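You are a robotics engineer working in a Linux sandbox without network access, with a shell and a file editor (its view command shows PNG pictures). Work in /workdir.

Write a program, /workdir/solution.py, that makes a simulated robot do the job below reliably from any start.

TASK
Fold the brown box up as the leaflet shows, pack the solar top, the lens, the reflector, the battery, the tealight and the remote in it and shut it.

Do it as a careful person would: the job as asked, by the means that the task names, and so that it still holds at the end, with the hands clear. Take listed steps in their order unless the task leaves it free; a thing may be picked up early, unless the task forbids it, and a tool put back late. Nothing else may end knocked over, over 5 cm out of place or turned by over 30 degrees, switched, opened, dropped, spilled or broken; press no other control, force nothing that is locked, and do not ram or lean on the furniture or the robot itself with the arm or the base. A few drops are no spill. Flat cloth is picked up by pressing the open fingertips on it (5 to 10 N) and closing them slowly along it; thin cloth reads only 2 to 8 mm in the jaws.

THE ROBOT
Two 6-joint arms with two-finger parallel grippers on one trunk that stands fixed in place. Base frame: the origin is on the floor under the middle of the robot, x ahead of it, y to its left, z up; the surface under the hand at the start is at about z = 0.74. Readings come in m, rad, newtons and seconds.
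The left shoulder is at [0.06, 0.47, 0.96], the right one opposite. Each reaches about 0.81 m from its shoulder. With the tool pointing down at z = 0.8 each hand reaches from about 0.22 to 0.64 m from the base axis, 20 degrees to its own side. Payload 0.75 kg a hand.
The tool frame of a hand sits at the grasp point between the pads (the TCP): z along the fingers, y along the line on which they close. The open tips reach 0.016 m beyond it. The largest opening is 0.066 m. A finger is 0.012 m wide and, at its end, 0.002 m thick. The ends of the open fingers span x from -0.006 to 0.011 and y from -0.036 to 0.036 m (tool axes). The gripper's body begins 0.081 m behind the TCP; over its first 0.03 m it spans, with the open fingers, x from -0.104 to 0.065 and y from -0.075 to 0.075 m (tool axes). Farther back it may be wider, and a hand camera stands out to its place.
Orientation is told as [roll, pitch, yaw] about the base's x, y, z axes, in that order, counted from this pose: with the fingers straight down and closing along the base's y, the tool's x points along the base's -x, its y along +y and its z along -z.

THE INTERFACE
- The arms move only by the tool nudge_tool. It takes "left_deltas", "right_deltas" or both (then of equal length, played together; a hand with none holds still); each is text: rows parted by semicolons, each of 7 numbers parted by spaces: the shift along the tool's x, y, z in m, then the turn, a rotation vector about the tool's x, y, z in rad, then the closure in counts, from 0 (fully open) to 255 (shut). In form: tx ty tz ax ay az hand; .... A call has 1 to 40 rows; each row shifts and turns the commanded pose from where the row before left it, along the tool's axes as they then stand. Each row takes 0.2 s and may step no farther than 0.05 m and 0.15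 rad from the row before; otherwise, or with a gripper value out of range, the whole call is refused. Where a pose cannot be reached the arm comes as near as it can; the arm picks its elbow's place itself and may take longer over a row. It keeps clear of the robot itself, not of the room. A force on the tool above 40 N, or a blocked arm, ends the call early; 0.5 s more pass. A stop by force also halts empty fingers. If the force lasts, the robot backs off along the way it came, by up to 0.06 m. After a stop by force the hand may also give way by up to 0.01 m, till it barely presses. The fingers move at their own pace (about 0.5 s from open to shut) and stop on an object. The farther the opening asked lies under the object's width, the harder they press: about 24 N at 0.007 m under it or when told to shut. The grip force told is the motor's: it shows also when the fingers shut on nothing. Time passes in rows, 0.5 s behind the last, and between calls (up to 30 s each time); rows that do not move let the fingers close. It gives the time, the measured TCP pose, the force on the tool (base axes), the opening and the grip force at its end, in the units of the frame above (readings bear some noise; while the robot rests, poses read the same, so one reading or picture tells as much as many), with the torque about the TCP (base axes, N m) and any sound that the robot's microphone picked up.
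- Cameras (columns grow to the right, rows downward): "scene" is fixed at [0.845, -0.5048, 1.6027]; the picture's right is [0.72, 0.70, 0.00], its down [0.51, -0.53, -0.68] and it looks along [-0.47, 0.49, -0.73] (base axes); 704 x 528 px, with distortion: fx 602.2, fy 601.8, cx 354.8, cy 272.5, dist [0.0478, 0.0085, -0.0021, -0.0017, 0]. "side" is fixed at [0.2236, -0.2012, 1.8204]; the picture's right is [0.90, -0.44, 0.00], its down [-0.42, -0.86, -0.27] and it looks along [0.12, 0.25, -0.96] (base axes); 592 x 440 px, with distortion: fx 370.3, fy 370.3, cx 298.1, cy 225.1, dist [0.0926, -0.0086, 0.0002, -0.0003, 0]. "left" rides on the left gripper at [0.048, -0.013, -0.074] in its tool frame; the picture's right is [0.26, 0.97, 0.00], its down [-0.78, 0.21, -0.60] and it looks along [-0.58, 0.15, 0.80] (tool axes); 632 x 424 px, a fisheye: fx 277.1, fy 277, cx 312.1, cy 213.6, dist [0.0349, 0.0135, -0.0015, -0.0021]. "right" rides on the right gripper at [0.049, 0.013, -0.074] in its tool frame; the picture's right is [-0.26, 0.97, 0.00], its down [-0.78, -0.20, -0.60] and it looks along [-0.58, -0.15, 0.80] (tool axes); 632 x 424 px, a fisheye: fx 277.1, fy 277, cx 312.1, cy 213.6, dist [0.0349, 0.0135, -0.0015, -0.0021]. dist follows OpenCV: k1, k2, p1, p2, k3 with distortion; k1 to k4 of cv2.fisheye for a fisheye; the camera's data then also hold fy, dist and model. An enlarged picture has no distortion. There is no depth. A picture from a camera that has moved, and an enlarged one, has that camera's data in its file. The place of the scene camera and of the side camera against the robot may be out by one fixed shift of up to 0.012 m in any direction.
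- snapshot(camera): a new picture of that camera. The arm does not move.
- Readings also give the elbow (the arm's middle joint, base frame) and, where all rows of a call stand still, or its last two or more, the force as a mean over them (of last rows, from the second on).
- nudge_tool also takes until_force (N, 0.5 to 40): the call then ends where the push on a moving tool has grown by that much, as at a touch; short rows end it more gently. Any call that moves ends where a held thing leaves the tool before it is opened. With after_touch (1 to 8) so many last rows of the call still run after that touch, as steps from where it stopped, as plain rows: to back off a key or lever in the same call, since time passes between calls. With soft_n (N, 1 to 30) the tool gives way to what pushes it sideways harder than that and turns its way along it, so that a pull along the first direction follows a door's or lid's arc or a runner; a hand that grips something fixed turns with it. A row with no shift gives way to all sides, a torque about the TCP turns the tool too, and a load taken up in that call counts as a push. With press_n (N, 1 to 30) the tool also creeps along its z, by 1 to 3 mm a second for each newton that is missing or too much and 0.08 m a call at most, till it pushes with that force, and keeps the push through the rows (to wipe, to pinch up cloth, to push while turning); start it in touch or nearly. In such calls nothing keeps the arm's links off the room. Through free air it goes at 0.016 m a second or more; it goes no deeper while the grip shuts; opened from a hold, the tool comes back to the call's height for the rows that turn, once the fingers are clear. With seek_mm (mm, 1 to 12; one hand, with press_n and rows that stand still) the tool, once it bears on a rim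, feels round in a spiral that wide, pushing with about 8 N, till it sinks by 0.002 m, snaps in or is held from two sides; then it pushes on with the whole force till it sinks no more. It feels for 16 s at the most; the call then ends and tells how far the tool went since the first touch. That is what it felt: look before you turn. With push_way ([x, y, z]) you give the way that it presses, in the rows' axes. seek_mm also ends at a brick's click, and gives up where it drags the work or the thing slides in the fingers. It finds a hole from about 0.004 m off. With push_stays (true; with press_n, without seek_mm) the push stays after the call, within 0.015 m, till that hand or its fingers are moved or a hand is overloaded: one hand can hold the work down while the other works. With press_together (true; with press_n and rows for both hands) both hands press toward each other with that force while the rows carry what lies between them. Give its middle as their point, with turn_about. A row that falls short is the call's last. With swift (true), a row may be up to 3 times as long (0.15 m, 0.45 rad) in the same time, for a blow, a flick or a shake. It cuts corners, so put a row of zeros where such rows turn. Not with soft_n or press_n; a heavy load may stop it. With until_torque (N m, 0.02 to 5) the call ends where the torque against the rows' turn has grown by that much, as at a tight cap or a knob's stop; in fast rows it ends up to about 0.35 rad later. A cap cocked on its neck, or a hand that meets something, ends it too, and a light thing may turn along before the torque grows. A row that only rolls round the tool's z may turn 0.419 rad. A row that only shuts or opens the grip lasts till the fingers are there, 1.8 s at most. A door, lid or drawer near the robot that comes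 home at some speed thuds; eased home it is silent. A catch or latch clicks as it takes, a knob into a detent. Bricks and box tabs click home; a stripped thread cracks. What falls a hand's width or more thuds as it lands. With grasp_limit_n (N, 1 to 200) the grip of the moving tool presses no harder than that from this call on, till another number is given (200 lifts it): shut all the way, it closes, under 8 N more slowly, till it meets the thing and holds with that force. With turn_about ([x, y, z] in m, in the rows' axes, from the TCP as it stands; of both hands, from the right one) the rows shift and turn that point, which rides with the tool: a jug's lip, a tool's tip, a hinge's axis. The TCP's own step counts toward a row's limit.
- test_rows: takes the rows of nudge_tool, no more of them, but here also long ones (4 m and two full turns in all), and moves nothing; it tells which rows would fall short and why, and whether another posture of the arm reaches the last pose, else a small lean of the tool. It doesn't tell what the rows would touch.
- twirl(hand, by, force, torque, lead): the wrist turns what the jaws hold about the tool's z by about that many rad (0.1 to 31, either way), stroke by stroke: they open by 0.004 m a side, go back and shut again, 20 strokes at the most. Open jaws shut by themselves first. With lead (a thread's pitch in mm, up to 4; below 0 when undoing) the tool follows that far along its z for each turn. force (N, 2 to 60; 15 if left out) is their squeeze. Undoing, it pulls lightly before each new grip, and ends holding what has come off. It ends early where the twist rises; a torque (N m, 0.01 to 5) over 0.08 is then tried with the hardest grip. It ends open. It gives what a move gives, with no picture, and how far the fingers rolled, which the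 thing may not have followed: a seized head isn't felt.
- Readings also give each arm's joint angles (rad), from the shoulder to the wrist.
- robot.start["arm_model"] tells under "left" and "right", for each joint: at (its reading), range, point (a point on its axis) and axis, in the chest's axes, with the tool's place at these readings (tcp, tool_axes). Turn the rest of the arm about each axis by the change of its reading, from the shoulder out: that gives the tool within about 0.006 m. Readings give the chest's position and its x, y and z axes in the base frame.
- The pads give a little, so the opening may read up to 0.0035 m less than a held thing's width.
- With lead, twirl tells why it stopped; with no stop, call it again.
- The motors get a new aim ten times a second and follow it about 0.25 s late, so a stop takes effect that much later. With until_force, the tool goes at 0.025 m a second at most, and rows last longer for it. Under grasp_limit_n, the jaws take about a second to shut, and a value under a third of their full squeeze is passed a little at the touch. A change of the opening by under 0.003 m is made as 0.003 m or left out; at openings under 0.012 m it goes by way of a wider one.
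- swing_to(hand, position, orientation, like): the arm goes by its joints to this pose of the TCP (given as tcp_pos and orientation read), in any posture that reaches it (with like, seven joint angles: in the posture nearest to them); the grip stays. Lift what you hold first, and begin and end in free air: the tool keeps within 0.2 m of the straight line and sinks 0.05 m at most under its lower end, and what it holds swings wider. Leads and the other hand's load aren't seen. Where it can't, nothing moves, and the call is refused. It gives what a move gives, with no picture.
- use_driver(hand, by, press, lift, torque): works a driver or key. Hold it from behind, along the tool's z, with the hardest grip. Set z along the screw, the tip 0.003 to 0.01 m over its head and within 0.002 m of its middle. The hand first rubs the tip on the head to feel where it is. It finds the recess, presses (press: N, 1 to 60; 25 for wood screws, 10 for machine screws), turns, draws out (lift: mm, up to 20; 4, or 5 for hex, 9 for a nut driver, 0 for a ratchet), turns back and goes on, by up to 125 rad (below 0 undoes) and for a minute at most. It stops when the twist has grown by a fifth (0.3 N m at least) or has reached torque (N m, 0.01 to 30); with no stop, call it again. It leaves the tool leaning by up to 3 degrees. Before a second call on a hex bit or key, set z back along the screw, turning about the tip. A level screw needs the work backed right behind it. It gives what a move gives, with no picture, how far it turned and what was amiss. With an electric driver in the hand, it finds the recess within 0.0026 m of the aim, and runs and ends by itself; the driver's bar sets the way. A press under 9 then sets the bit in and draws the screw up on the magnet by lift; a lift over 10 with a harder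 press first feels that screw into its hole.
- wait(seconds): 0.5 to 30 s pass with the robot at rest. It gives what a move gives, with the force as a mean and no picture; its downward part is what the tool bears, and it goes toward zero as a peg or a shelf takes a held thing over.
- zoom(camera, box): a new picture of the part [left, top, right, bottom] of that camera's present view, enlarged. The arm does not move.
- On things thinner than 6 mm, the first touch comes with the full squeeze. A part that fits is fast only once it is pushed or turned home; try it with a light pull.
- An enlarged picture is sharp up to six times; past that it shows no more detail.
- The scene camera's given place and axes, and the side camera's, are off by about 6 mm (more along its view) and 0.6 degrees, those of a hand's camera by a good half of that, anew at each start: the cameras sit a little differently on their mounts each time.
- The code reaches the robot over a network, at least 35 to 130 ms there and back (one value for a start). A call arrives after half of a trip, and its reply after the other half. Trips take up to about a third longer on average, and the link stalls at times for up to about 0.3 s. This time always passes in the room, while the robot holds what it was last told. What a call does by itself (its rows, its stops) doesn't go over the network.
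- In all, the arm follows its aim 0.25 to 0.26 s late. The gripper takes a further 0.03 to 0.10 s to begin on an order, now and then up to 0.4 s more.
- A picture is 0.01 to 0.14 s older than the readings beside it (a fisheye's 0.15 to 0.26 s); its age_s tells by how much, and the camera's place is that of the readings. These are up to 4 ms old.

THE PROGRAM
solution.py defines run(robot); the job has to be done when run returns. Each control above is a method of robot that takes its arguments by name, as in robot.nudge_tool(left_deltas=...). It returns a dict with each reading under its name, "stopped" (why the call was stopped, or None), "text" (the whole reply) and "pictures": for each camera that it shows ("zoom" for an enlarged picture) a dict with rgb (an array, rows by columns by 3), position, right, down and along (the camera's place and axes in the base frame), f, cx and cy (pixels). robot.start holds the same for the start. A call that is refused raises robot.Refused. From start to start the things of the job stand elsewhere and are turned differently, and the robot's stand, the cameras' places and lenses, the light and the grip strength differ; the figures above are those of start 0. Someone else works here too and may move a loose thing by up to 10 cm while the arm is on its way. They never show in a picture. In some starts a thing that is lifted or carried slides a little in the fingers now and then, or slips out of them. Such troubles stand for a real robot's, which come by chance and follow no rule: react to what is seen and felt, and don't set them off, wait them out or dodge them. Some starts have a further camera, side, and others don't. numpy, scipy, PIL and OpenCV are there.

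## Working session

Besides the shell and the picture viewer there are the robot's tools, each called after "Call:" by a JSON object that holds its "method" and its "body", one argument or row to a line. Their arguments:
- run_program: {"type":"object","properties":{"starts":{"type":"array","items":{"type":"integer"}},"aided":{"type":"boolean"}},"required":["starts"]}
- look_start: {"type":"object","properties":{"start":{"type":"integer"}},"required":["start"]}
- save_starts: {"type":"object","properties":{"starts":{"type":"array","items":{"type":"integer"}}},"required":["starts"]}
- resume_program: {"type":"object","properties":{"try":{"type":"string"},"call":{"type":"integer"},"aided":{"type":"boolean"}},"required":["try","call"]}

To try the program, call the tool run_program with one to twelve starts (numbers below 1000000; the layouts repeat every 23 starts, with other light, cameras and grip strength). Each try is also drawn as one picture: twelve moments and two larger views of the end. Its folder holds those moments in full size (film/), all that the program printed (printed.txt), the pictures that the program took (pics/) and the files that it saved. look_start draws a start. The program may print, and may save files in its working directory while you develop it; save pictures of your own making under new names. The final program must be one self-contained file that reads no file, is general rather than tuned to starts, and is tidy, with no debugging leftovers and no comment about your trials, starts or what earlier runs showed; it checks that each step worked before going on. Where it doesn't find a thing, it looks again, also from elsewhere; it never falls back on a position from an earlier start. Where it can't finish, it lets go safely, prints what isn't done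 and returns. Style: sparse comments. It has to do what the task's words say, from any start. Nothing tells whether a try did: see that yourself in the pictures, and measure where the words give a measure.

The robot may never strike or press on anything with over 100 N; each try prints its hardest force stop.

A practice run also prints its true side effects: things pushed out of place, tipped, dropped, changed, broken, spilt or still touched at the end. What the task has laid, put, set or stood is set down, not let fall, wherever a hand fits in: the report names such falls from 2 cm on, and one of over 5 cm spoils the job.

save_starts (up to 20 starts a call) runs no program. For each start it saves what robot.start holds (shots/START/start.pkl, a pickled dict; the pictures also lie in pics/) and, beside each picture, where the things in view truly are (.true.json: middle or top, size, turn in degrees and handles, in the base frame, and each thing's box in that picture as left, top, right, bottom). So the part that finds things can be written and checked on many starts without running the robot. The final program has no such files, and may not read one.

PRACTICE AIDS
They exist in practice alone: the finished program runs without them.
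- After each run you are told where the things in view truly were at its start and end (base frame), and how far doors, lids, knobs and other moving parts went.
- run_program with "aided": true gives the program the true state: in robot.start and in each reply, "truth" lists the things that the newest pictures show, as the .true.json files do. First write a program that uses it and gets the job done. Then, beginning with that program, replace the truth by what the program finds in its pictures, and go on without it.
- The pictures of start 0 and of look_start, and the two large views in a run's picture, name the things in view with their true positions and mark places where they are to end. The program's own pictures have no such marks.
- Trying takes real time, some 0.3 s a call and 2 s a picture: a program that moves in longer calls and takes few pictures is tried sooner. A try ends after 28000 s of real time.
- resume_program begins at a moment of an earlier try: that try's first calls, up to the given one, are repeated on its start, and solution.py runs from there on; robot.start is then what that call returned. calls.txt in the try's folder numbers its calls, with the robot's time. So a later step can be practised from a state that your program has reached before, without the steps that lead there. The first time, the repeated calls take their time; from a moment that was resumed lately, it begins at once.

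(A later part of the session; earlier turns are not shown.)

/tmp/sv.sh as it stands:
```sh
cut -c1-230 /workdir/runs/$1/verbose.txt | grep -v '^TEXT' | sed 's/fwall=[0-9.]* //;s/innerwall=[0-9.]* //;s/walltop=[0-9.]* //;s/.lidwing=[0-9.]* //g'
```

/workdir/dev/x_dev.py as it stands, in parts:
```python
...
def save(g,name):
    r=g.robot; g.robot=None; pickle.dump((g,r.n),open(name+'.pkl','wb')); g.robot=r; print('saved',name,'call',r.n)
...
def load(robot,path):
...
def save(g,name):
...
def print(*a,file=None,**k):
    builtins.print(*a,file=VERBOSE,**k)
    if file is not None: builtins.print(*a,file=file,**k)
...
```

```bash
cd /workdir/runs; cp ../solution.py ../bak/final_2050.py; for r in 092*; do awk -v r=$r '/^## /{t=$0} /^stopped/{print r, t, substr($0,1,110)}' $r/verbose.txt; done; for s in 148 151; do /tmp/sv.sh 092_start$s | sed -n '/## folding the flap in 0/,/## raising/p' | cut -c1-170; done; /tmp/sv.sh 092_start155 | sed -n '/## folding the front wall 0/,/## seating/p' | cut -c1-170 | head -5; sed -n '/## folding the front wall 0/,/## moving the box.*xx/p' 092_start155/verbose.txt | grep -v ^TEXT | cut -c1-170 | head -75
```

```text
092_start146 ## creasing the front wall 0 call 345 stopped: stopped in row 4 (left hand): the held thing left the tool; the commanded pose is now the measured on
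092_start147 ## creasing the front wall 0 call 355 stopped: stopped in row 3 (left hand): the held thing left the tool; the commanded pose is now the measured on
092_start148 ## creasing the front wall 0 call 355 stopped: stopped in row 3 (left hand): the held thing left the tool; the commanded pose is now the measured on
092_start148 ## creasing the front wall 0 call 355 stopped: stopped in row 1 (left hand): the held thing left the tool; the commanded pose is now the measured on
092_start148 ## folding the flap in 0 call 700 stopped: stopped in row 14 (left hand): the force on the tool passed its limit at 40 N (the readings are from 
092_start149 ## creasing the front wall 0 call 354 stopped: stopped in row 3 (left hand): the held thing left the tool; the commanded pose is now the measured on
092_start151 ## creasing the front wall 0 call 350 stopped: stopped in row 3 (left hand): the held thing left the tool; the commanded pose is now the measured on
092_start151 ## creasing the far wing 0 call 570 stopped: stopped in row 2 (left hand): the force on the tool passed its limit at 40 N (the readings are from a
092_start151 ## folding the flap in 0 call 718 stopped: stopped in row 14 (left hand): the force on the tool passed its limit at 40 N (the readings are from 
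092_start152 ## creasing the far wing 0 call 572 stopped: stopped in row 3 (left hand): the force on the tool passed its limit at 40 N (the readings are from a
092_start153 ## creasing the front wall 0 call 354 stopped: stopped in row 3 (left hand): the held thing left the tool; the commanded pose is now the measured on
092_start154 ## creasing the front wall 0 call 362 stopped: stopped in row 4 (left hand): the held thing left the tool; the commanded pose is now the measured on
092_start155 ## creasing the front wall 0 call 364 stopped: stopped in row 3 (left hand): the held thing left the tool; the commanded pose is now the measured on
092_start156 ## creasing the front wall 0 call 354 stopped: stopped in row 3 (left hand): the held thing left the tool; the commanded pose is now the measured on
092_start156 ## folding the flap in 0 call 689 stopped: stopped in row 14 (left hand): the force on the tool passed its limit at 40 N (the readings are from 
092_start157 ## folding the near side up 0 call 242 stopped: stopped in row 2 (right hand): the force on the tool passed its limit at 40 N (the readings are from 
092_start157 ## creasing the front wall 0 call 412 stopped: stopped in row 4 (left hand): the held thing left the tool; the commanded pose is now the measured on
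## folding the flap in 0 call 700
folding the flap in  tilted lid=-3.7 [0.401, 0.195] 179.0 tilt 11
 lowered lid=1.5 [0.404, 0.194] 180.0
stopped: stopped in row 14 (left hand): the force on the tool passed its limit at 40 N (the readings are from after the stop); the commanded pose is now the measured one
resync left [ 0. -0.  0. -0. -0.  0.]
resync right [ 0. -0. -0. -0. -0.  0.]
 q87 [3 -1 -0.0] flap=3/5 @0.407,0.198,-0
## folding the flap in 1 call 725
folding the flap in 1 tilted lid=-3.7 lidflap=4.8 [0.402, 0.203] 179.0 tilt 10
 lowered lid=1.6 lidflap=4.9 [0.403, 0.2] -180.0 tilt 1
 a 14 e -4.2 5.8 b 2.5 -3.5 Nside=90.4 lidflap=23.8 [0.403, 0.204] -180.0
 a 24 e -1.9 1.2 b 3.0 -4.6 Nside=90.4 lidflap=27.0 [0.403, 0.204] -180.0
 a 34 e 1.0 -1.0 b 1.5 -4.5 Nside=90.4 lidflap=31.4 [0.403, 0.204] -180.0
 a 44 e 1.0 0.0 b 0.1 -4.7 Nside=90.4 lidflap=42.8 [0.403, 0.204] -180.0
 a 54 e 1.3 2.4 b -1.5 -6.1 Nside=90.4 lidflap=55.2 [0.403, 0.204] -180.0
 a 64 e 1.1 0.8 b -3.2 -6.2 Nside=90.4 lidflap=61.5 [0.403, 0.204] -180.0
 a 74 e -0.6 -1.4 b -3.9 -4.7 Nside=90.4 lidflap=67.5 [0.403, 0.204] -180.0
 a 84 e -1.3 -2.3 b -3.9 -2.6 Nside=90.4 lidflap=75.7 [0.404, 0.203] -180.0
 a 94 e -1.0 -1.8 b -3.7 -0.8 Nside=90.4 lidflap=86.7 [0.404, 0.203] -180.0
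 a 103 e -0.7 0.7 b -3.3 -0.7 Nside=90.4 lidflap=98.9 [0.404, 0.203] -180.0
 a 103 e -0.9 2.1 b -2.8 -1.9 Nside=90.4 lidflap=101.0 [0.404, 0.203] -180.0
 a 103 e 0.2 1.8 b -2.9 -3.0 Nside=90.4 lidflap=100.0 [0.404, 0.203] -180.0
 q88 [2 -0 0.7] flap=57/57 @0.406,0.203,1
## raising the lid 0 call 765
## folding the flap in 0 call 718
folding the flap in  tilted lid=-5.2 [0.401, 0.201] 180.0 tilt 13
 lowered lid=1.7 [0.402, 0.199] -180.0
stopped: stopped in row 14 (left hand): the force on the tool passed its limit at 40 N (the readings are from after the stop); the commanded pose is now the measured one
resync left [ 0. -0.  0. -0. -0.  0.]
resync right [ 0. -0. -0. -0.  0.  0.]
 q84 [3 0 0.4] flap=7/8 @0.406,0.200,0
## folding the flap in 1 call 745
folding the flap in 1 tilted lidflap=7.5 [0.402, 0.204] 180.0 tilt 12
 lowered lid=1.2 lidflap=7.6 [0.404, 0.201] -180.0
 a 14 e -4.9 4.1 b 2.9 -2.5 Nside=90.0 lidflap=24.1 [0.404, 0.204] 180.0
 a 24 e -3.6 1.6 b 4.6 -3.9 Nside=90.0 lidflap=31.2 [0.404, 0.203] 180.0
 a 34 e 0.8 -0.7 b 3.4 -4.2 Nside=90.0 lidflap=35.1 [0.404, 0.203] 180.0
 a 44 e 0.0 -1.1 b 2.6 -4.1 Nside=90.0 lidflap=44.8 [0.404, 0.203] 180.0
 a 54 e 0.2 -0.3 b 1.8 -4.3 Nside=90.0 lidflap=55.4 [0.404, 0.203] 180.0
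 a 64 e -0.1 -1.4 b 1.1 -3.7 Nside=90.0 lidflap=62.8 [0.404, 0.203] 180.0
 a 74 e -0.3 -0.9 b 0.6 -3.3 Nside=90.0 lidflap=74.2 [0.404, 0.202] -180.0
 a 84 e -0.7 -1.3 b 0.4 -2.5 Nside=90.0 lidflap=82.1 [0.404, 0.202] -180.0
 a 94 e -0.4 -2.3 b 0.2 -1.2 Nside=90.0 lidflap=90.6 [0.404, 0.202] -180.0
 a 103 e 0.4 0.3 b -0.2 -1.4 Nside=90.0 lidflap=102.7 [0.404, 0.202] -180.0
 a 103 e 1.4 1.8 b -1.0 -2.5 Nside=90.0 lidflap=106.3 [0.404, 0.202] -180.0
 a 103 e 0.1 1.8 b -1.1 -3.5 Nside=90.0 lidflap=105.6 [0.404, 0.202] -180.0
 q85 [3 1 0.2] flap=58/60 @0.407,0.204,0
## raising the lid 0 call 784
## folding the front wall 0 call 352
folding the front wall ## moving the box 0 call 352
moving the box  q94 [-6 1 0.4] @0.413,-0.095,0
## creasing the front wall 0 call 364
creasing the front wall JUMP brown box 382 [0.417, -0.097, 0.742] [0.417, -0.073, 0.809] 0.126
## folding the front wall 0 call 352
folding the front wall ## moving the box 0 call 352
moving the box  q94 [-6 1 0.4] @0.413,-0.095,0
## creasing the front wall 0 call 364
creasing the front wall JUMP brown box 382 [0.417, -0.097, 0.742] [0.417, -0.073, 0.809] 0.126
tipped gap 1.9 fwall=39.6 walltop=1.5 Nside=89.4 bwall=-3.1 [0.417, -0.072] 179.0 tilt 40
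JUMP brown box 384 [0.417, -0.072, 0.81] [0.417, -0.095, 0.76] 0.128
 q95 [-7 0 0.5] fwall=7/7 Nside=92/90 Fside=91/0 @0.411,-0.097,-0
 a 15 e [-0.1 -1.5] b [0.1 0.9] gap 0 0 fwall=11.9 walltop=1.2 [0.417, -0.097] 179.0
 a 30 e [ 0.6 -1.8] b [-0.3  2. ] gap 0 0 fwall=21.3 walltop=3.3 innerwall=2.8 [0.417, -0.097] 179.0
 a 45 e [-1.8  0.7] b [0.8 1.5] gap 0 0 fwall=30.8 walltop=8.3 innerwall=7.4 [0.417, -0.097] 179.0
 a 60 e [-3.1  2.3] b [2.6 0.2] gap 0 0 fwall=42.7 walltop=9.6 innerwall=8.6 [0.418, -0.097] 179.0
 a 75 e [-2.8  1.1] b [ 4.2 -0.5] gap 5 5 fwall=58.8 walltop=8.7 innerwall=7.8 [0.418, -0.097] 179.0
 a 90 e [-0.6  0.5] b [ 4.6 -0.8] gap 21 21 fwall=74.1 walltop=7.4 innerwall=6.5 [0.418, -0.097] 179.0
 a 105 e [ 1.3 -0.2] b [ 3.8 -0.7] gap 37 38 fwall=88.9 walltop=6.7 innerwall=5.8 [0.418, -0.097] 179.0
 a 120 e [ 1.5 -0.5] b [ 2.9 -0.4] gap 53 54 fwall=90.6 walltop=16.6 innerwall=12.8 [0.418, -0.097] 179.0
 a 135 e [ 1.2 -0.2] b [ 2.2 -0.2] gap 64 64 fwall=90.6 walltop=32.0 innerwall=13.5 [0.418, -0.097] 179.0
 a 150 e [ 1.5 -5.2] b [1.3 2.9] gap 62 64 fwall=90.6 walltop=53.0 innerwall=13.1 [0.418, -0.097] 179.0
 a 165 e [ 3.1 -3.2] b [-0.6  4.8] gap 58 57 fwall=90.6 walltop=67.6 innerwall=12.0 [0.418, -0.097] 179.0
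 a 180 e [ 4.3 -5.5] b [-3.1  8.1] gap 51 50 fwall=90.2 walltop=89.5 innerwall=9.3 [0.418, -0.097] 179.0
 a 195 e [-0.2 -1. ] b [-3.   8.7] gap 45 46 fwall=90.5 walltop=96.5 innerwall=9.6 [0.418, -0.097] 179.0
 a 210 e [1.1 3.4] b [-3.6  6.7] gap 40 42 fwall=90.5 walltop=98.3 innerwall=17.1 [0.418, -0.097] 179.0
 a 225 e [2.9 5.4] b [-5.4  3.4] gap 36 38 fwall=90.6 walltop=98.4 innerwall=32.6 [0.418, -0.097] 179.0
stopped: stopped in row 3 (left hand): the held thing left the tool; the commanded pose is now the measured one
 a 240 e [4.5 3.7] b [-8.1  1.2] gap 29 28 fwall=90.5 walltop=97.9 innerwall=54.7 [0.418, -0.098] 179.0
 lock [-34.4   4.6] gap 32.9 fwall=90.4 walltop=97.3 innerwall=55.3 [0.42, -0.102] 179.0
 lock [-11.7   5.6] gap 8.9 fwall=90.4 walltop=70.5 innerwall=109.6 [0.42, -0.103] 180.0
 lock [-11.8   5.7] gap 8.9 fwall=90.4 walltop=70.3 innerwall=109.8 [0.42, -0.103] 180.0
 lock [-12.2   5. ] gap 8.9 fwall=90.4 walltop=70.5 innerwall=109.7 [0.42, -0.103] 180.0
 lock [-12.2   5. ] gap 8.9 fwall=90.4 walltop=70.8 innerwall=109.3 [0.419, -0.103] 180.0
 lock [-12.6   4.7] gap 9.6 fwall=89.9 walltop=72.3 innerwall=107.9 [0.419, -0.103] 180.0
 lock [-12.6   3.4] gap 11.5 fwall=89.9 walltop=69.4 innerwall=109.3 [0.419, -0.103] 180.0
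 lock [-15.2   3.5] gap 14.4 fwall=89.9 walltop=69.4 innerwall=109.3 [0.419, -0.103] 180.0
resync left [-0. -0. -0.  0.  0. -0.]
resync right [ 0. -0.  0.  0. -0.  0.]
 q88 [-6 1 0.2] fwall=52/52 walltop=60/55 innerwall=36/64 @0.413,-0.102,0
## folding the front wall 1 call 443
folding the front wall 1 upright fwall=90.5 walltop=55.3 innerwall=63.6 [0.419, -0.103] 180.0
 a 210 e [2.2 1.8] b [-1.3 -1.1] gap 40 39 fwall=89.9 walltop=59.4 innerwall=66.8 [0.419, -0.103] 180.0
 a 225 e [ 4.3 -3.2] b [-3.9  0.8] gap 36 34 fwall=90.3 walltop=68.9 innerwall=76.5 [0.419, -0.103] 180.0
 a 240 e [ 5.  -4.5] b [-6.9  3.5] gap 29 29 fwall=90.5 walltop=75.5 innerwall=83.3 [0.419, -0.103] 180.0
 lock [-27.8   2.4] gap 33.7 fwall=87.6 walltop=72.6 innerwall=81.2 [0.419, -0.103] 180.0
 lock [-8.1  3.3] gap 8.9 fwall=90.3 walltop=69.7 innerwall=110.4 [0.42, -0.105] 180.0
 lock [-8.1  2.7] gap 8.9 fwall=90.3 walltop=69.7 innerwall=110.4 [0.42, -0.104] 180.0
 lock [-8.4  3.3] gap 8.9 fwall=90.3 walltop=69.8 innerwall=110.3 [0.42, -0.104] 180.0
 lock [-7.8  3.3] gap 8.9 fwall=90.4 walltop=69.9 innerwall=110.2 [0.42, -0.104] 180.0
 lock [-8.6  2.8] gap 9.6 fwall=89.9 walltop=71.7 innerwall=108.4 [0.42, -0.104] 180.0
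 lock [-9.1  2.9] gap 10.7 fwall=89.9 walltop=69.3 innerwall=109.4 [0.42, -0.104] 180.0
 lock [-10.7   2.7] gap 13.7 fwall=89.7 walltop=74.6 innerwall=104.3 [0.42, -0.104] 180.0
resync left [-0.  -0.1  0.1  0.  -0.1 -0. ]
 q95 [-6 1 0.4] fwall=89/90 walltop=88/76 innerwall=92/103 @0.414,-0.104,0
## seating the tabs 0 call 476
seating the tabs JUMP brown box 483 [0.42, -0.104, 0.742] [0.419, -0.087, 0.742] 0.085
HEARD heard: click, click
 re-pressed fwall=89.5 walltop=80.6 innerwall=98.5 [0.419, -0.087] 179.0
 q94 [-5 1 0.9] walltop=88/81 innerwall=92/98 @0.414,-0.086,-0
## moving the box 0 call 489
moving the box  q95 [-5 0 0.0] @0.388,0.017,0
## solar top 0 call 498
solar top   sees tealight 0.55 [0.5 0.4]
  sees battery 0.84 [0.4 0.4]
  sees reflector 0.68 [0.5 0.2]
  sees solar top 0.84 [0.3 0.3]
  sees remote 0.87 [0.6 0.4]
  sees lens 0.02 [0.5 0.4]
  close solar top 0.85 [-4.  0.]
  over 0.99 [0.5 0.5]
(-1 2 13) ## lens 0 call 518
lens   sees lens 0.03 [0.5 0.4]
  sees lens 0.72 [0.3 0.4]
  close lens 0.76 [1. 1.]
  over 0.95 [-0.9 -0.5]
(-0 -0 14) ## reflector 0 call 540
reflector   close reflector 0.58 [ 1. -5.]
  over 0.97 [0.8 0.1]
```

```bash
cd /workdir/runs; for r in 074* 080* 082* 086* 092*; do awk -v r=$r '/^## /{t=$0; sub(/ call.*/,"",t)} /^stopped.*force/{print t, $5,$6}' $r/verbose.txt; done | sort | uniq -c; echo; ls -d 074* 080* 082* 086* 092* | wc -l;  for r in 074* 080* 082* 086* 092*; do grep -E '^## .* [0-9] call' $r/verbose.txt | sed 's/ call.*//'; done | grep -v ' 0$' | sort | uniq -c; python3 - <<'E'
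import pickle,glob,numpy as np,collections
D=collections.defaultdict(list)
for f in sorted(glob.glob('/workdir/runs/09[2]*/jlog.pkl')+glob.glob('/workdir/runs/086*/jlog.pkl')):
    M=collections.defaultdict(float)
    for e in pickle.load(open(f,'rb')):
        k=(e['tag'] if e['tag'] not in ('solar top','lens','reflector','battery','tealight','remote') else 'items',e['arm'],e['st'][1]); M[k]=max(M[k],np.linalg.norm(e['F']))
    for k,v in M.items(): D[k].append(v)
for k,v in D.items():
    if max(v)>30: print(k,np.round(sorted(v)).astype(int))
E
```

```text
      2 ## creasing the far wing 0 18 (left
      1 ## creasing the far wing 0 2 (left
      2 ## creasing the far wing 0 3 (left
      3 ## folding the flap in 0 14 (left
      1 ## folding the near side up 0 2 (right
      1 ## folding the near side up 0 3 (right
      1 ## folding the near side up 0 8 (right

40
      2 ## battery 1
      1 ## creasing the far wing 1
      1 ## creasing the near side 1
      3 ## folding the flap in 1
      1 ## folding the front wall 1
      2 ## folding the near side up 1
      3 ## lens 1
     32 ## moving the box 1
      2 ## remote 1
      1 ## shutting the lid 1
      1 ## solar top 1
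      1 ## tealight 1
('creasing the near side', 'left', 'push') [25 25 25 26 26 26 27 27 27 27 28 28 28 28 28 29 29 29 29 30]
('creasing the far side', 'right', 'press') [23 24 25 25 25 25 26 26 26 26 26 28 29 30 30 30 30 30 31 32]
('creasing the far side', 'right', 'push') [24 24 24 26 26 26 26 26 26 27 27 28 28 28 29 29 30 30 31 31]
('folding the far side up', 'left', 'press') [22 23 24 24 25 25 26 26 26 26 26 26 26 27 27 27 28 29 29 31]
('folding the near side up', 'right', 'press') [24 25 25 26 26 26 26 26 26 26 27 27 27 27 27 28 28 28 29 31]
('creasing the front wall', 'left', 'roll_front') [23 23 26 26 26 26 26 27 27 27 28 29 29 29 30 30 30 32 34 35]
('creasing the front wall', 'right', 'roll_front') [22 22 23 23 25 25 26 26 26 26 27 27 27 27 27 28 28 29 29 31]
('creasing the front wall', 'right', 'go') [15 15 16 16 17 18 20 21 21 21 21 21 22 22 23 24 24 27 30 30]
('creasing the far wing', 'left', 'raise_wing') [29 30 31 33 33 34 34 34 34 35 35 36 37 37 37 37 37 37 38 39]
('folding the far wing in', 'left', 'press') [23 23 23 24 24 24 25 25 25 25 25 26 27 27 27 27 27 29 29 31]
('creasing the near wing', 'left', 'raise_wing') [29 29 29 30 30 30 30 31 31 31 32 33 33 34 34 34 35 35 35 38]
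('folding the near wing in', 'left', 'press') [23 24 25 25 25 26 26 26 26 27 27 27 27 27 28 28 28 29 30 31]
('folding the flap in', 'left', 'push') [31 31 34 34 34 35 36 36 36 36 37 37 37 37 38 38 38 38 39 39]
```

```bash
cd /workdir; ls; python3 -c "
from PIL import Image
a=Image.open('runs/087_start138/pics/817_left.png').crop((225,285,425,424)).rotate(180).resize((1200,834),Image.LANCZOS); a.save('/tmp/v.png')"
```

```text
bak
dev
pics
runs
shots
solution.py
start0
```

View /tmp/v.png

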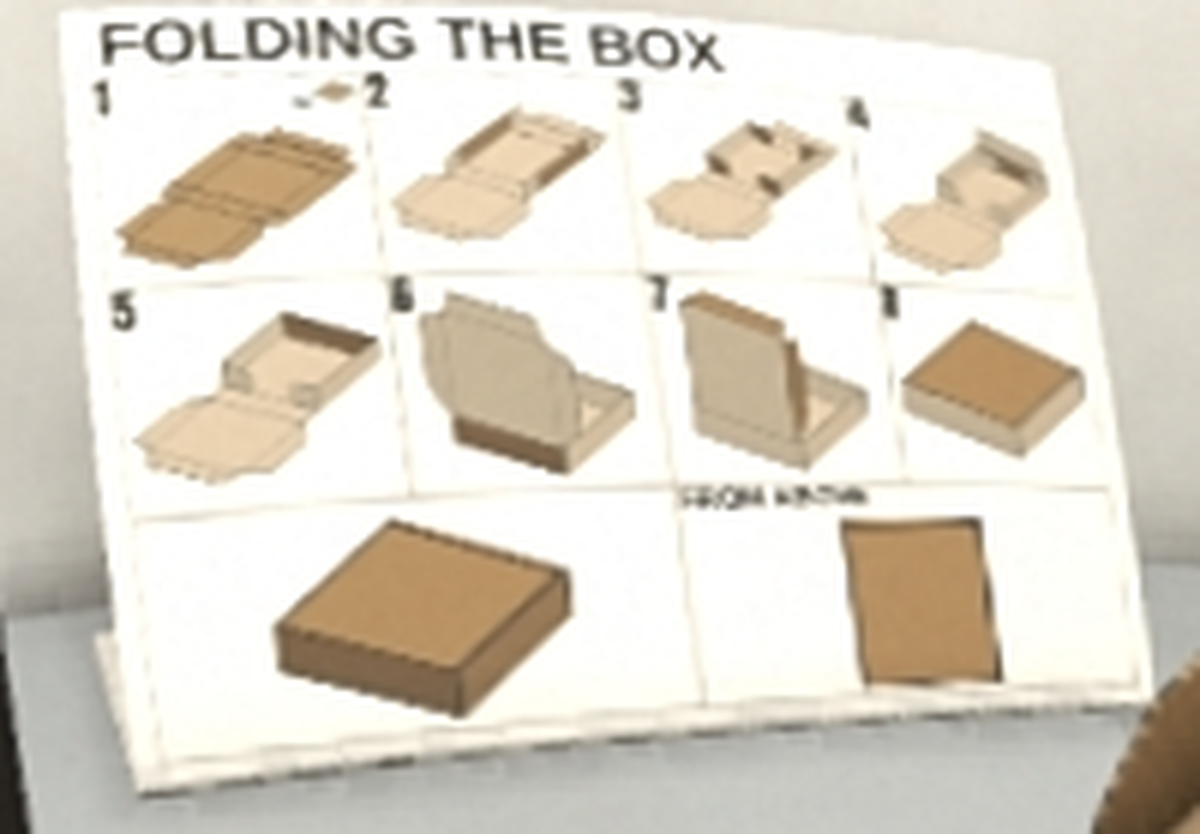

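```bash
cd /workdir; cmp solution.py bak/final_2050.py && echo same; wc -l solution.py; ls
```

```text
same
1568 solution.py
bak
dev
pics
runs
shots
solution.py
start0
```

Call:
{"method": "run_program", "body": {
  "starts": [158,159,160,161,162,163,164,165,166,167,168,169]
}}

```text
start 158: the program ran to its end; ended at 1748 s after 847 calls; force stops 0; side effects: none; picture: runs/093_start158/film.png
truly, at the start (base frame, m): brown box middle [0.433, -0.095, 0.741], turned 167.0 degrees; solar top middle [0.335, 0.221, 0.75], turned 26.0 degrees; brown box inside top [0.432, -0.097, 0.743], turned 167.0 degrees; lens middle [0.365, 0.314, 0.751], turned 1.0 degrees; reflector middle [0.485, 0.199, 0.752], turned 24.0 degrees; battery middle [0.445, 0.293, 0.748], turned -27.0 degrees; tealight middle [0.559, 0.229, 0.753], turned 34.0 degrees; remote middle [0.471, 0.384, 0.748], turned 10.0 degrees; brown box right side middle [0.309, -0.068, 0.741], turned to 0.0 degrees (shut 90.0, open 0.0); brown box right front ear middle [0.338, 0.062, 0.741], turned to -0.0 degrees (shut 90.0, open 0.0); brown box front wall middle [0.462, 0.034, 0.741], turned to -0.0 degrees (shut 90.0, open 0.0); brown box wall top middle [0.468, 0.062, 0.741], turned to -0.0 degrees (shut 90.0, open 0.0); brown box inner wall middle [0.474, 0.09, 0.741], turned to 0.0 degrees (shut 90.0, open 0.0); brown box right back ear middle [0.28, -0.196, 0.741], turned to 0.0 degrees (shut 90.0, open 0.0); brown box back wall middle [0.404, -0.224, 0.741], turned to -0.0 degrees (shut 90.0, open 0.0); brown box left side middle [0.557, -0.123, 0.741], turned to 0.0 degrees (shut 90.0, open 0.0)
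truly, at the end (base frame, m): brown box middle [0.412, 0.2, 0.741], turned 179.0 degrees; solar top middle [0.452, 0.138, 0.753], turned 8.0 degrees; brown box inside top [0.412, 0.198, 0.743], turned 179.0 degrees; lens middle [0.371, 0.138, 0.754], turned -31.0 degrees; reflector middle [0.452, 0.192, 0.755], turned 7.0 degrees; battery middle [0.374, 0.2, 0.751], turned -91.0 degrees; tealight middle [0.371, 0.252, 0.756], turned -12.0 degrees; remote middle [0.454, 0.255, 0.751], turned -89.0 degrees; brown box right front ear middle [0.342, 0.305, 0.767], turned to 89.6 degrees (shut 90.0, open 0.0); brown box right side middle [0.311, 0.202, 0.767], turned to 90.0 degrees (shut 90.0, open 0.0); brown box right lid wing middle [0.317, 0.199, 0.772], turned to 95.9 degrees (shut 90.0, open 0.0); brown box wall top middle [0.415, 0.304, 0.793], turned to 89.3 degrees (shut 90.0, open 0.0); brown box lid flap middle [0.414, 0.295, 0.77], turned to 87.0 degrees (shut 90.0, open 0.0); brown box inner wall middle [0.414, 0.3, 0.768], turned to 89.9 degrees (shut 90.0, open 0.0); brown box front wall middle [0.415, 0.307, 0.767], turned to 89.4 degrees (shut 90.0, open 0.0); brown box lid middle [0.412, 0.193, 0.792], turned to 92.7 degrees (shut 90.0, open 0.0)
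truly, parts that move: brown box right side turns from 90 (shut) to 0 (open) degrees: 0 at the start, -0.1 to 155.6 on the way, 90 at the end; brown box right front ear turns from 90 (shut) to 0 (open) degrees: -0 at the start, -61.1 to 154.5 on the way, 89.6 at the end; brown box front wall turns from 90 (shut) to 0 (open) degrees: -0 at the start, -0.1 to 90.5 on the way, 89.4 at the end; brown box wall top turns from 90 (shut) to 0 (open) degrees: -0 at the start, -0 to 98.7 on the way, 89.3 at the end; brown box inner wall turns from 90 (shut) to 0 (open) degrees: 0 at the start, 0 to 110.4 on the way, 89.9 at the end; brown box right back ear turns from 90 (shut) to 0 (open) degrees: 0 at the start, -61.1 to 153.4 on the way, 89.5 at the end; brown box back wall turns from 90 (shut) to 0 (open) degrees: -0 at the start, -3.2 to 90.5 on the way, 87.6 at the end; brown box left side turns from 90 (shut) to 0 (open) degrees: 0 at the start, 0 to 158.5 on the way, 90.7 at the end
The box is folded, packed and shut.

start 159: the program ran to its end; ended at 1812 s after 836 calls; force stops 1, the hardest at 40 N; side effects: none; picture: runs/093_start159/film.png
truly, at the start (base frame, m): brown box middle [0.412, -0.072, 0.741], turned -167.0 degrees; solar top middle [0.313, 0.221, 0.75], turned 11.0 degrees; brown box inside top [0.413, -0.074, 0.743], turned -167.0 degrees; lens middle [0.338, 0.363, 0.751], turned 26.0 degrees; reflector middle [0.406, 0.254, 0.752], turned 40.0 degrees; battery middle [0.443, 0.38, 0.748], turned 11.0 degrees; tealight middle [0.555, 0.27, 0.753], turned 35.0 degrees; remote middle [0.528, 0.387, 0.748], turned 20.0 degrees; brown box right front ear middle [0.259, 0.029, 0.741], turned to -0.0 degrees (shut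 90.0, open 0.0); brown box right side middle [0.288, -0.1, 0.741], turned to 0.0 degrees (shut 90.0, open 0.0); brown box front wall middle [0.383, 0.057, 0.741], turned to -0.0 degrees (shut 90.0, open 0.0); brown box wall top middle [0.377, 0.085, 0.741], turned to -0.0 degrees (shut 90.0, open 0.0); brown box inner wall middle [0.371, 0.113, 0.741], turned to 0.0 degrees (shut 90.0, open 0.0); brown box right back ear middle [0.317, -0.228, 0.741], turned to 0.0 degrees (shut 90.0, open 0.0); brown box left front ear middle [0.507, 0.085, 0.741], turned to -0.0 degrees (shut 90.0, open 0.0); brown box back wall middle [0.441, -0.201, 0.741], turned to -0.0 degrees (shut 90.0, open 0.0)
truly, at the end (base frame, m): brown box middle [0.402, 0.199, 0.741], turned 179.0 degrees; solar top middle [0.439, 0.137, 0.753], turned -5.0 degrees; brown box inside top [0.402, 0.198, 0.743], turned 179.0 degrees; lens middle [0.362, 0.137, 0.754], turned -19.0 degrees; reflector middle [0.439, 0.188, 0.755], turned -19.0 degrees; battery middle [0.362, 0.198, 0.751], turned -89.0 degrees; tealight middle [0.362, 0.251, 0.756], turned -1.0 degrees; remote middle [0.445, 0.253, 0.751], turned -92.0 degrees; brown box right front ear middle [0.331, 0.303, 0.767], turned to 89.6 degrees (shut 90.0, open 0.0); brown box right side middle [0.301, 0.2, 0.767], turned to 90.3 degrees (shut 90.0, open 0.0); brown box right lid wing middle [0.307, 0.196, 0.771], turned to 95.9 degrees (shut 90.0, open 0.0); brown box wall top middle [0.403, 0.303, 0.793], turned to 89.5 degrees (shut 90.0, open 0.0); brown box lid flap middle [0.403, 0.295, 0.769], turned to 86.7 degrees (shut 90.0, open 0.0); brown box inner wall middle [0.403, 0.299, 0.767], turned to 89.7 degrees (shut 90.0, open 0.0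); brown box lid middle [0.402, 0.192, 0.791], turned to 93.1 degrees (shut 90.0, open 0.0); brown box front wall middle [0.403, 0.306, 0.767], turned to 89.4 degrees (shut 90.0, open 0.0)
truly, parts that move: brown box right front ear turns from 90 (shut) to 0 (open) degrees: -0 at the start, -73.1 to 158.4 on the way, 89.6 at the end; brown box right side turns from 90 (shut) to 0 (open) degrees: 0 at the start, -0.1 to 159.2 on the way, 90.3 at the end; brown box front wall turns from 90 (shut) to 0 (open) degrees: -0 at the start, -0.1 to 90.6 on the way, 89.4 at the end; brown box wall top turns from 90 (shut) to 0 (open) degrees: -0 at the start, -0 to 98.4 on the way, 89.5 at the end; brown box inner wall turns from 90 (shut) to 0 (open) degrees: 0 at the start, 0 to 110 on the way, 89.7 at the end; brown box right back ear turns from 90 (shut) to 0 (open) degrees: 0 at the start, -73 to 158 on the way, 89.5 at the end; brown box left front ear turns from 90 (shut) to 0 (open) degrees: -0 at the start, -61.3 to 156.7 on the way, 89.6 at the end; brown box back wall turns from 90 (shut) to 0 (open) degrees: -0 at the start, -3.2 to 90.5 on the way, 87.6 at the end
The box is folded, packed and shut.

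start 160: the program ran to its end; ended at 1695 s after 799 calls; force stops 0; side effects: none; picture: runs/093_start160/film.png
truly, at the start (base frame, m): brown box middle [0.4, -0.038, 0.741], turned 157.0 degrees; solar top middle [0.334, 0.222, 0.75], turned 29.0 degrees; brown box inside top [0.4, -0.039, 0.743], turned 157.0 degrees; lens middle [0.371, 0.37, 0.751], turned 21.0 degrees; reflector middle [0.466, 0.24, 0.752], turned 1.0 degrees; battery middle [0.459, 0.325, 0.748], turned -17.0 degrees; tealight middle [0.596, 0.247, 0.753], turned 20.0 degrees; remote middle [0.552, 0.358, 0.748], turned -2.0 degrees; brown box right side middle [0.283, 0.012, 0.741], turned to 0.0 degrees (shut 90.0, open 0.0); brown box right back ear middle [0.232, -0.109, 0.741], turned to 0.0 degrees (shut 90.0, open 0.0); brown box right front ear middle [0.336, 0.134, 0.741], turned to 0.0 degrees (shut 90.0, open 0.0); brown box back wall middle [0.348, -0.159, 0.741], turned to -0.0 degrees (shut 90.0, open 0.0); brown box front wall middle [0.452, 0.084, 0.741], turned to -0.0 degrees (shut 90.0, open 0.0); brown box wall top middle [0.464, 0.111, 0.741], turned to -0.0 degrees (shut 90.0, open 0.0); brown box inner wall middle [0.475, 0.137, 0.741], turned to 0.0 degrees (shut 90.0, open 0.0); brown box left side middle [0.517, -0.088, 0.741], turned to 0.0 degrees (shut 90.0, open 0.0)
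truly, at the end (base frame, m): brown box middle [0.399, 0.198, 0.741], turned 178.0 degrees; solar top middle [0.44, 0.14, 0.753], turned 12.0 degrees; brown box inside top [0.399, 0.196, 0.743], turned 178.0 degrees; lens middle [0.36, 0.141, 0.754], turned -25.0 degrees; reflector middle [0.437, 0.192, 0.755], turned -16.0 degrees; battery middle [0.358, 0.199, 0.751], turned -93.0 degrees; tealight middle [0.363, 0.255, 0.756], turned -27.0 degrees; remote middle [0.441, 0.252, 0.751], turned -90.0 degrees; brown box right front ear middle [0.331, 0.304, 0.767], turned to 89.6 degrees (shut 90.0, open 0.0); brown box right side middle [0.298, 0.202, 0.767], turned to 89.8 degrees (shut 90.0, open 0.0); brown box right lid wing middle [0.305, 0.197, 0.77], turned to 98.4 degrees (shut 90.0, open 0.0); brown box wall top middle [0.403, 0.301, 0.793], turned to 90.0 degrees (shut 90.0, open 0.0); brown box lid flap middle [0.403, 0.293, 0.767], turned to 86.3 degrees (shut 90.0, open 0.0); brown box inner wall middle [0.403, 0.298, 0.767], turned to 89.2 degrees (shut 90.0, open 0.0); brown box lid middle [0.399, 0.191, 0.791], turned to 93.4 degrees (shut 90.0, open 0.0); brown box front wall middle [0.403, 0.305, 0.767], turned to 89.4 degrees (shut 90.0, open 0.0)
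truly, parts that move: brown box right side turns from 90 (shut) to 0 (open) degrees: 0 at the start, -0.1 to 151.9 on the way, 89.8 at the end; brown box right back ear turns from 90 (shut) to 0 (open) degrees: 0 at the start, -49.3 to 154.1 on the way, 89.5 at the end; brown box right front ear turns from 90 (shut) to 0 (open) degrees: 0 at the start, -49.3 to 156.3 on the way, 89.6 at the end; brown box back wall turns from 90 (shut) to 0 (open) degrees: -0 at the start, -3.1 to 90.5 on the way, 87.6 at the end; brown box front wall turns from 90 (shut) to 0 (open) degrees: -0 at the start, -0.1 to 90.5 on the way, 89.4 at the end; brown box wall top turns from 90 (shut) to 0 (open) degrees: -0 at the start, -0 to 98.4 on the way, 90 at the end; brown box inner wall turns from 90 (shut) to 0 (open) degrees: 0 at the start, 0 to 110.3 on the way, 89.2 at the end; brown box left side turns from 90 (shut) to 0 (open) degrees: 0 at the start, 0 to 158.5 on the way, 90.6 at the end
The box is folded, packed and shut.

start 161: the program ran to its end; ended at 1687 s after 812 calls; force stops 0; side effects: none; picture: runs/093_start161/film.png
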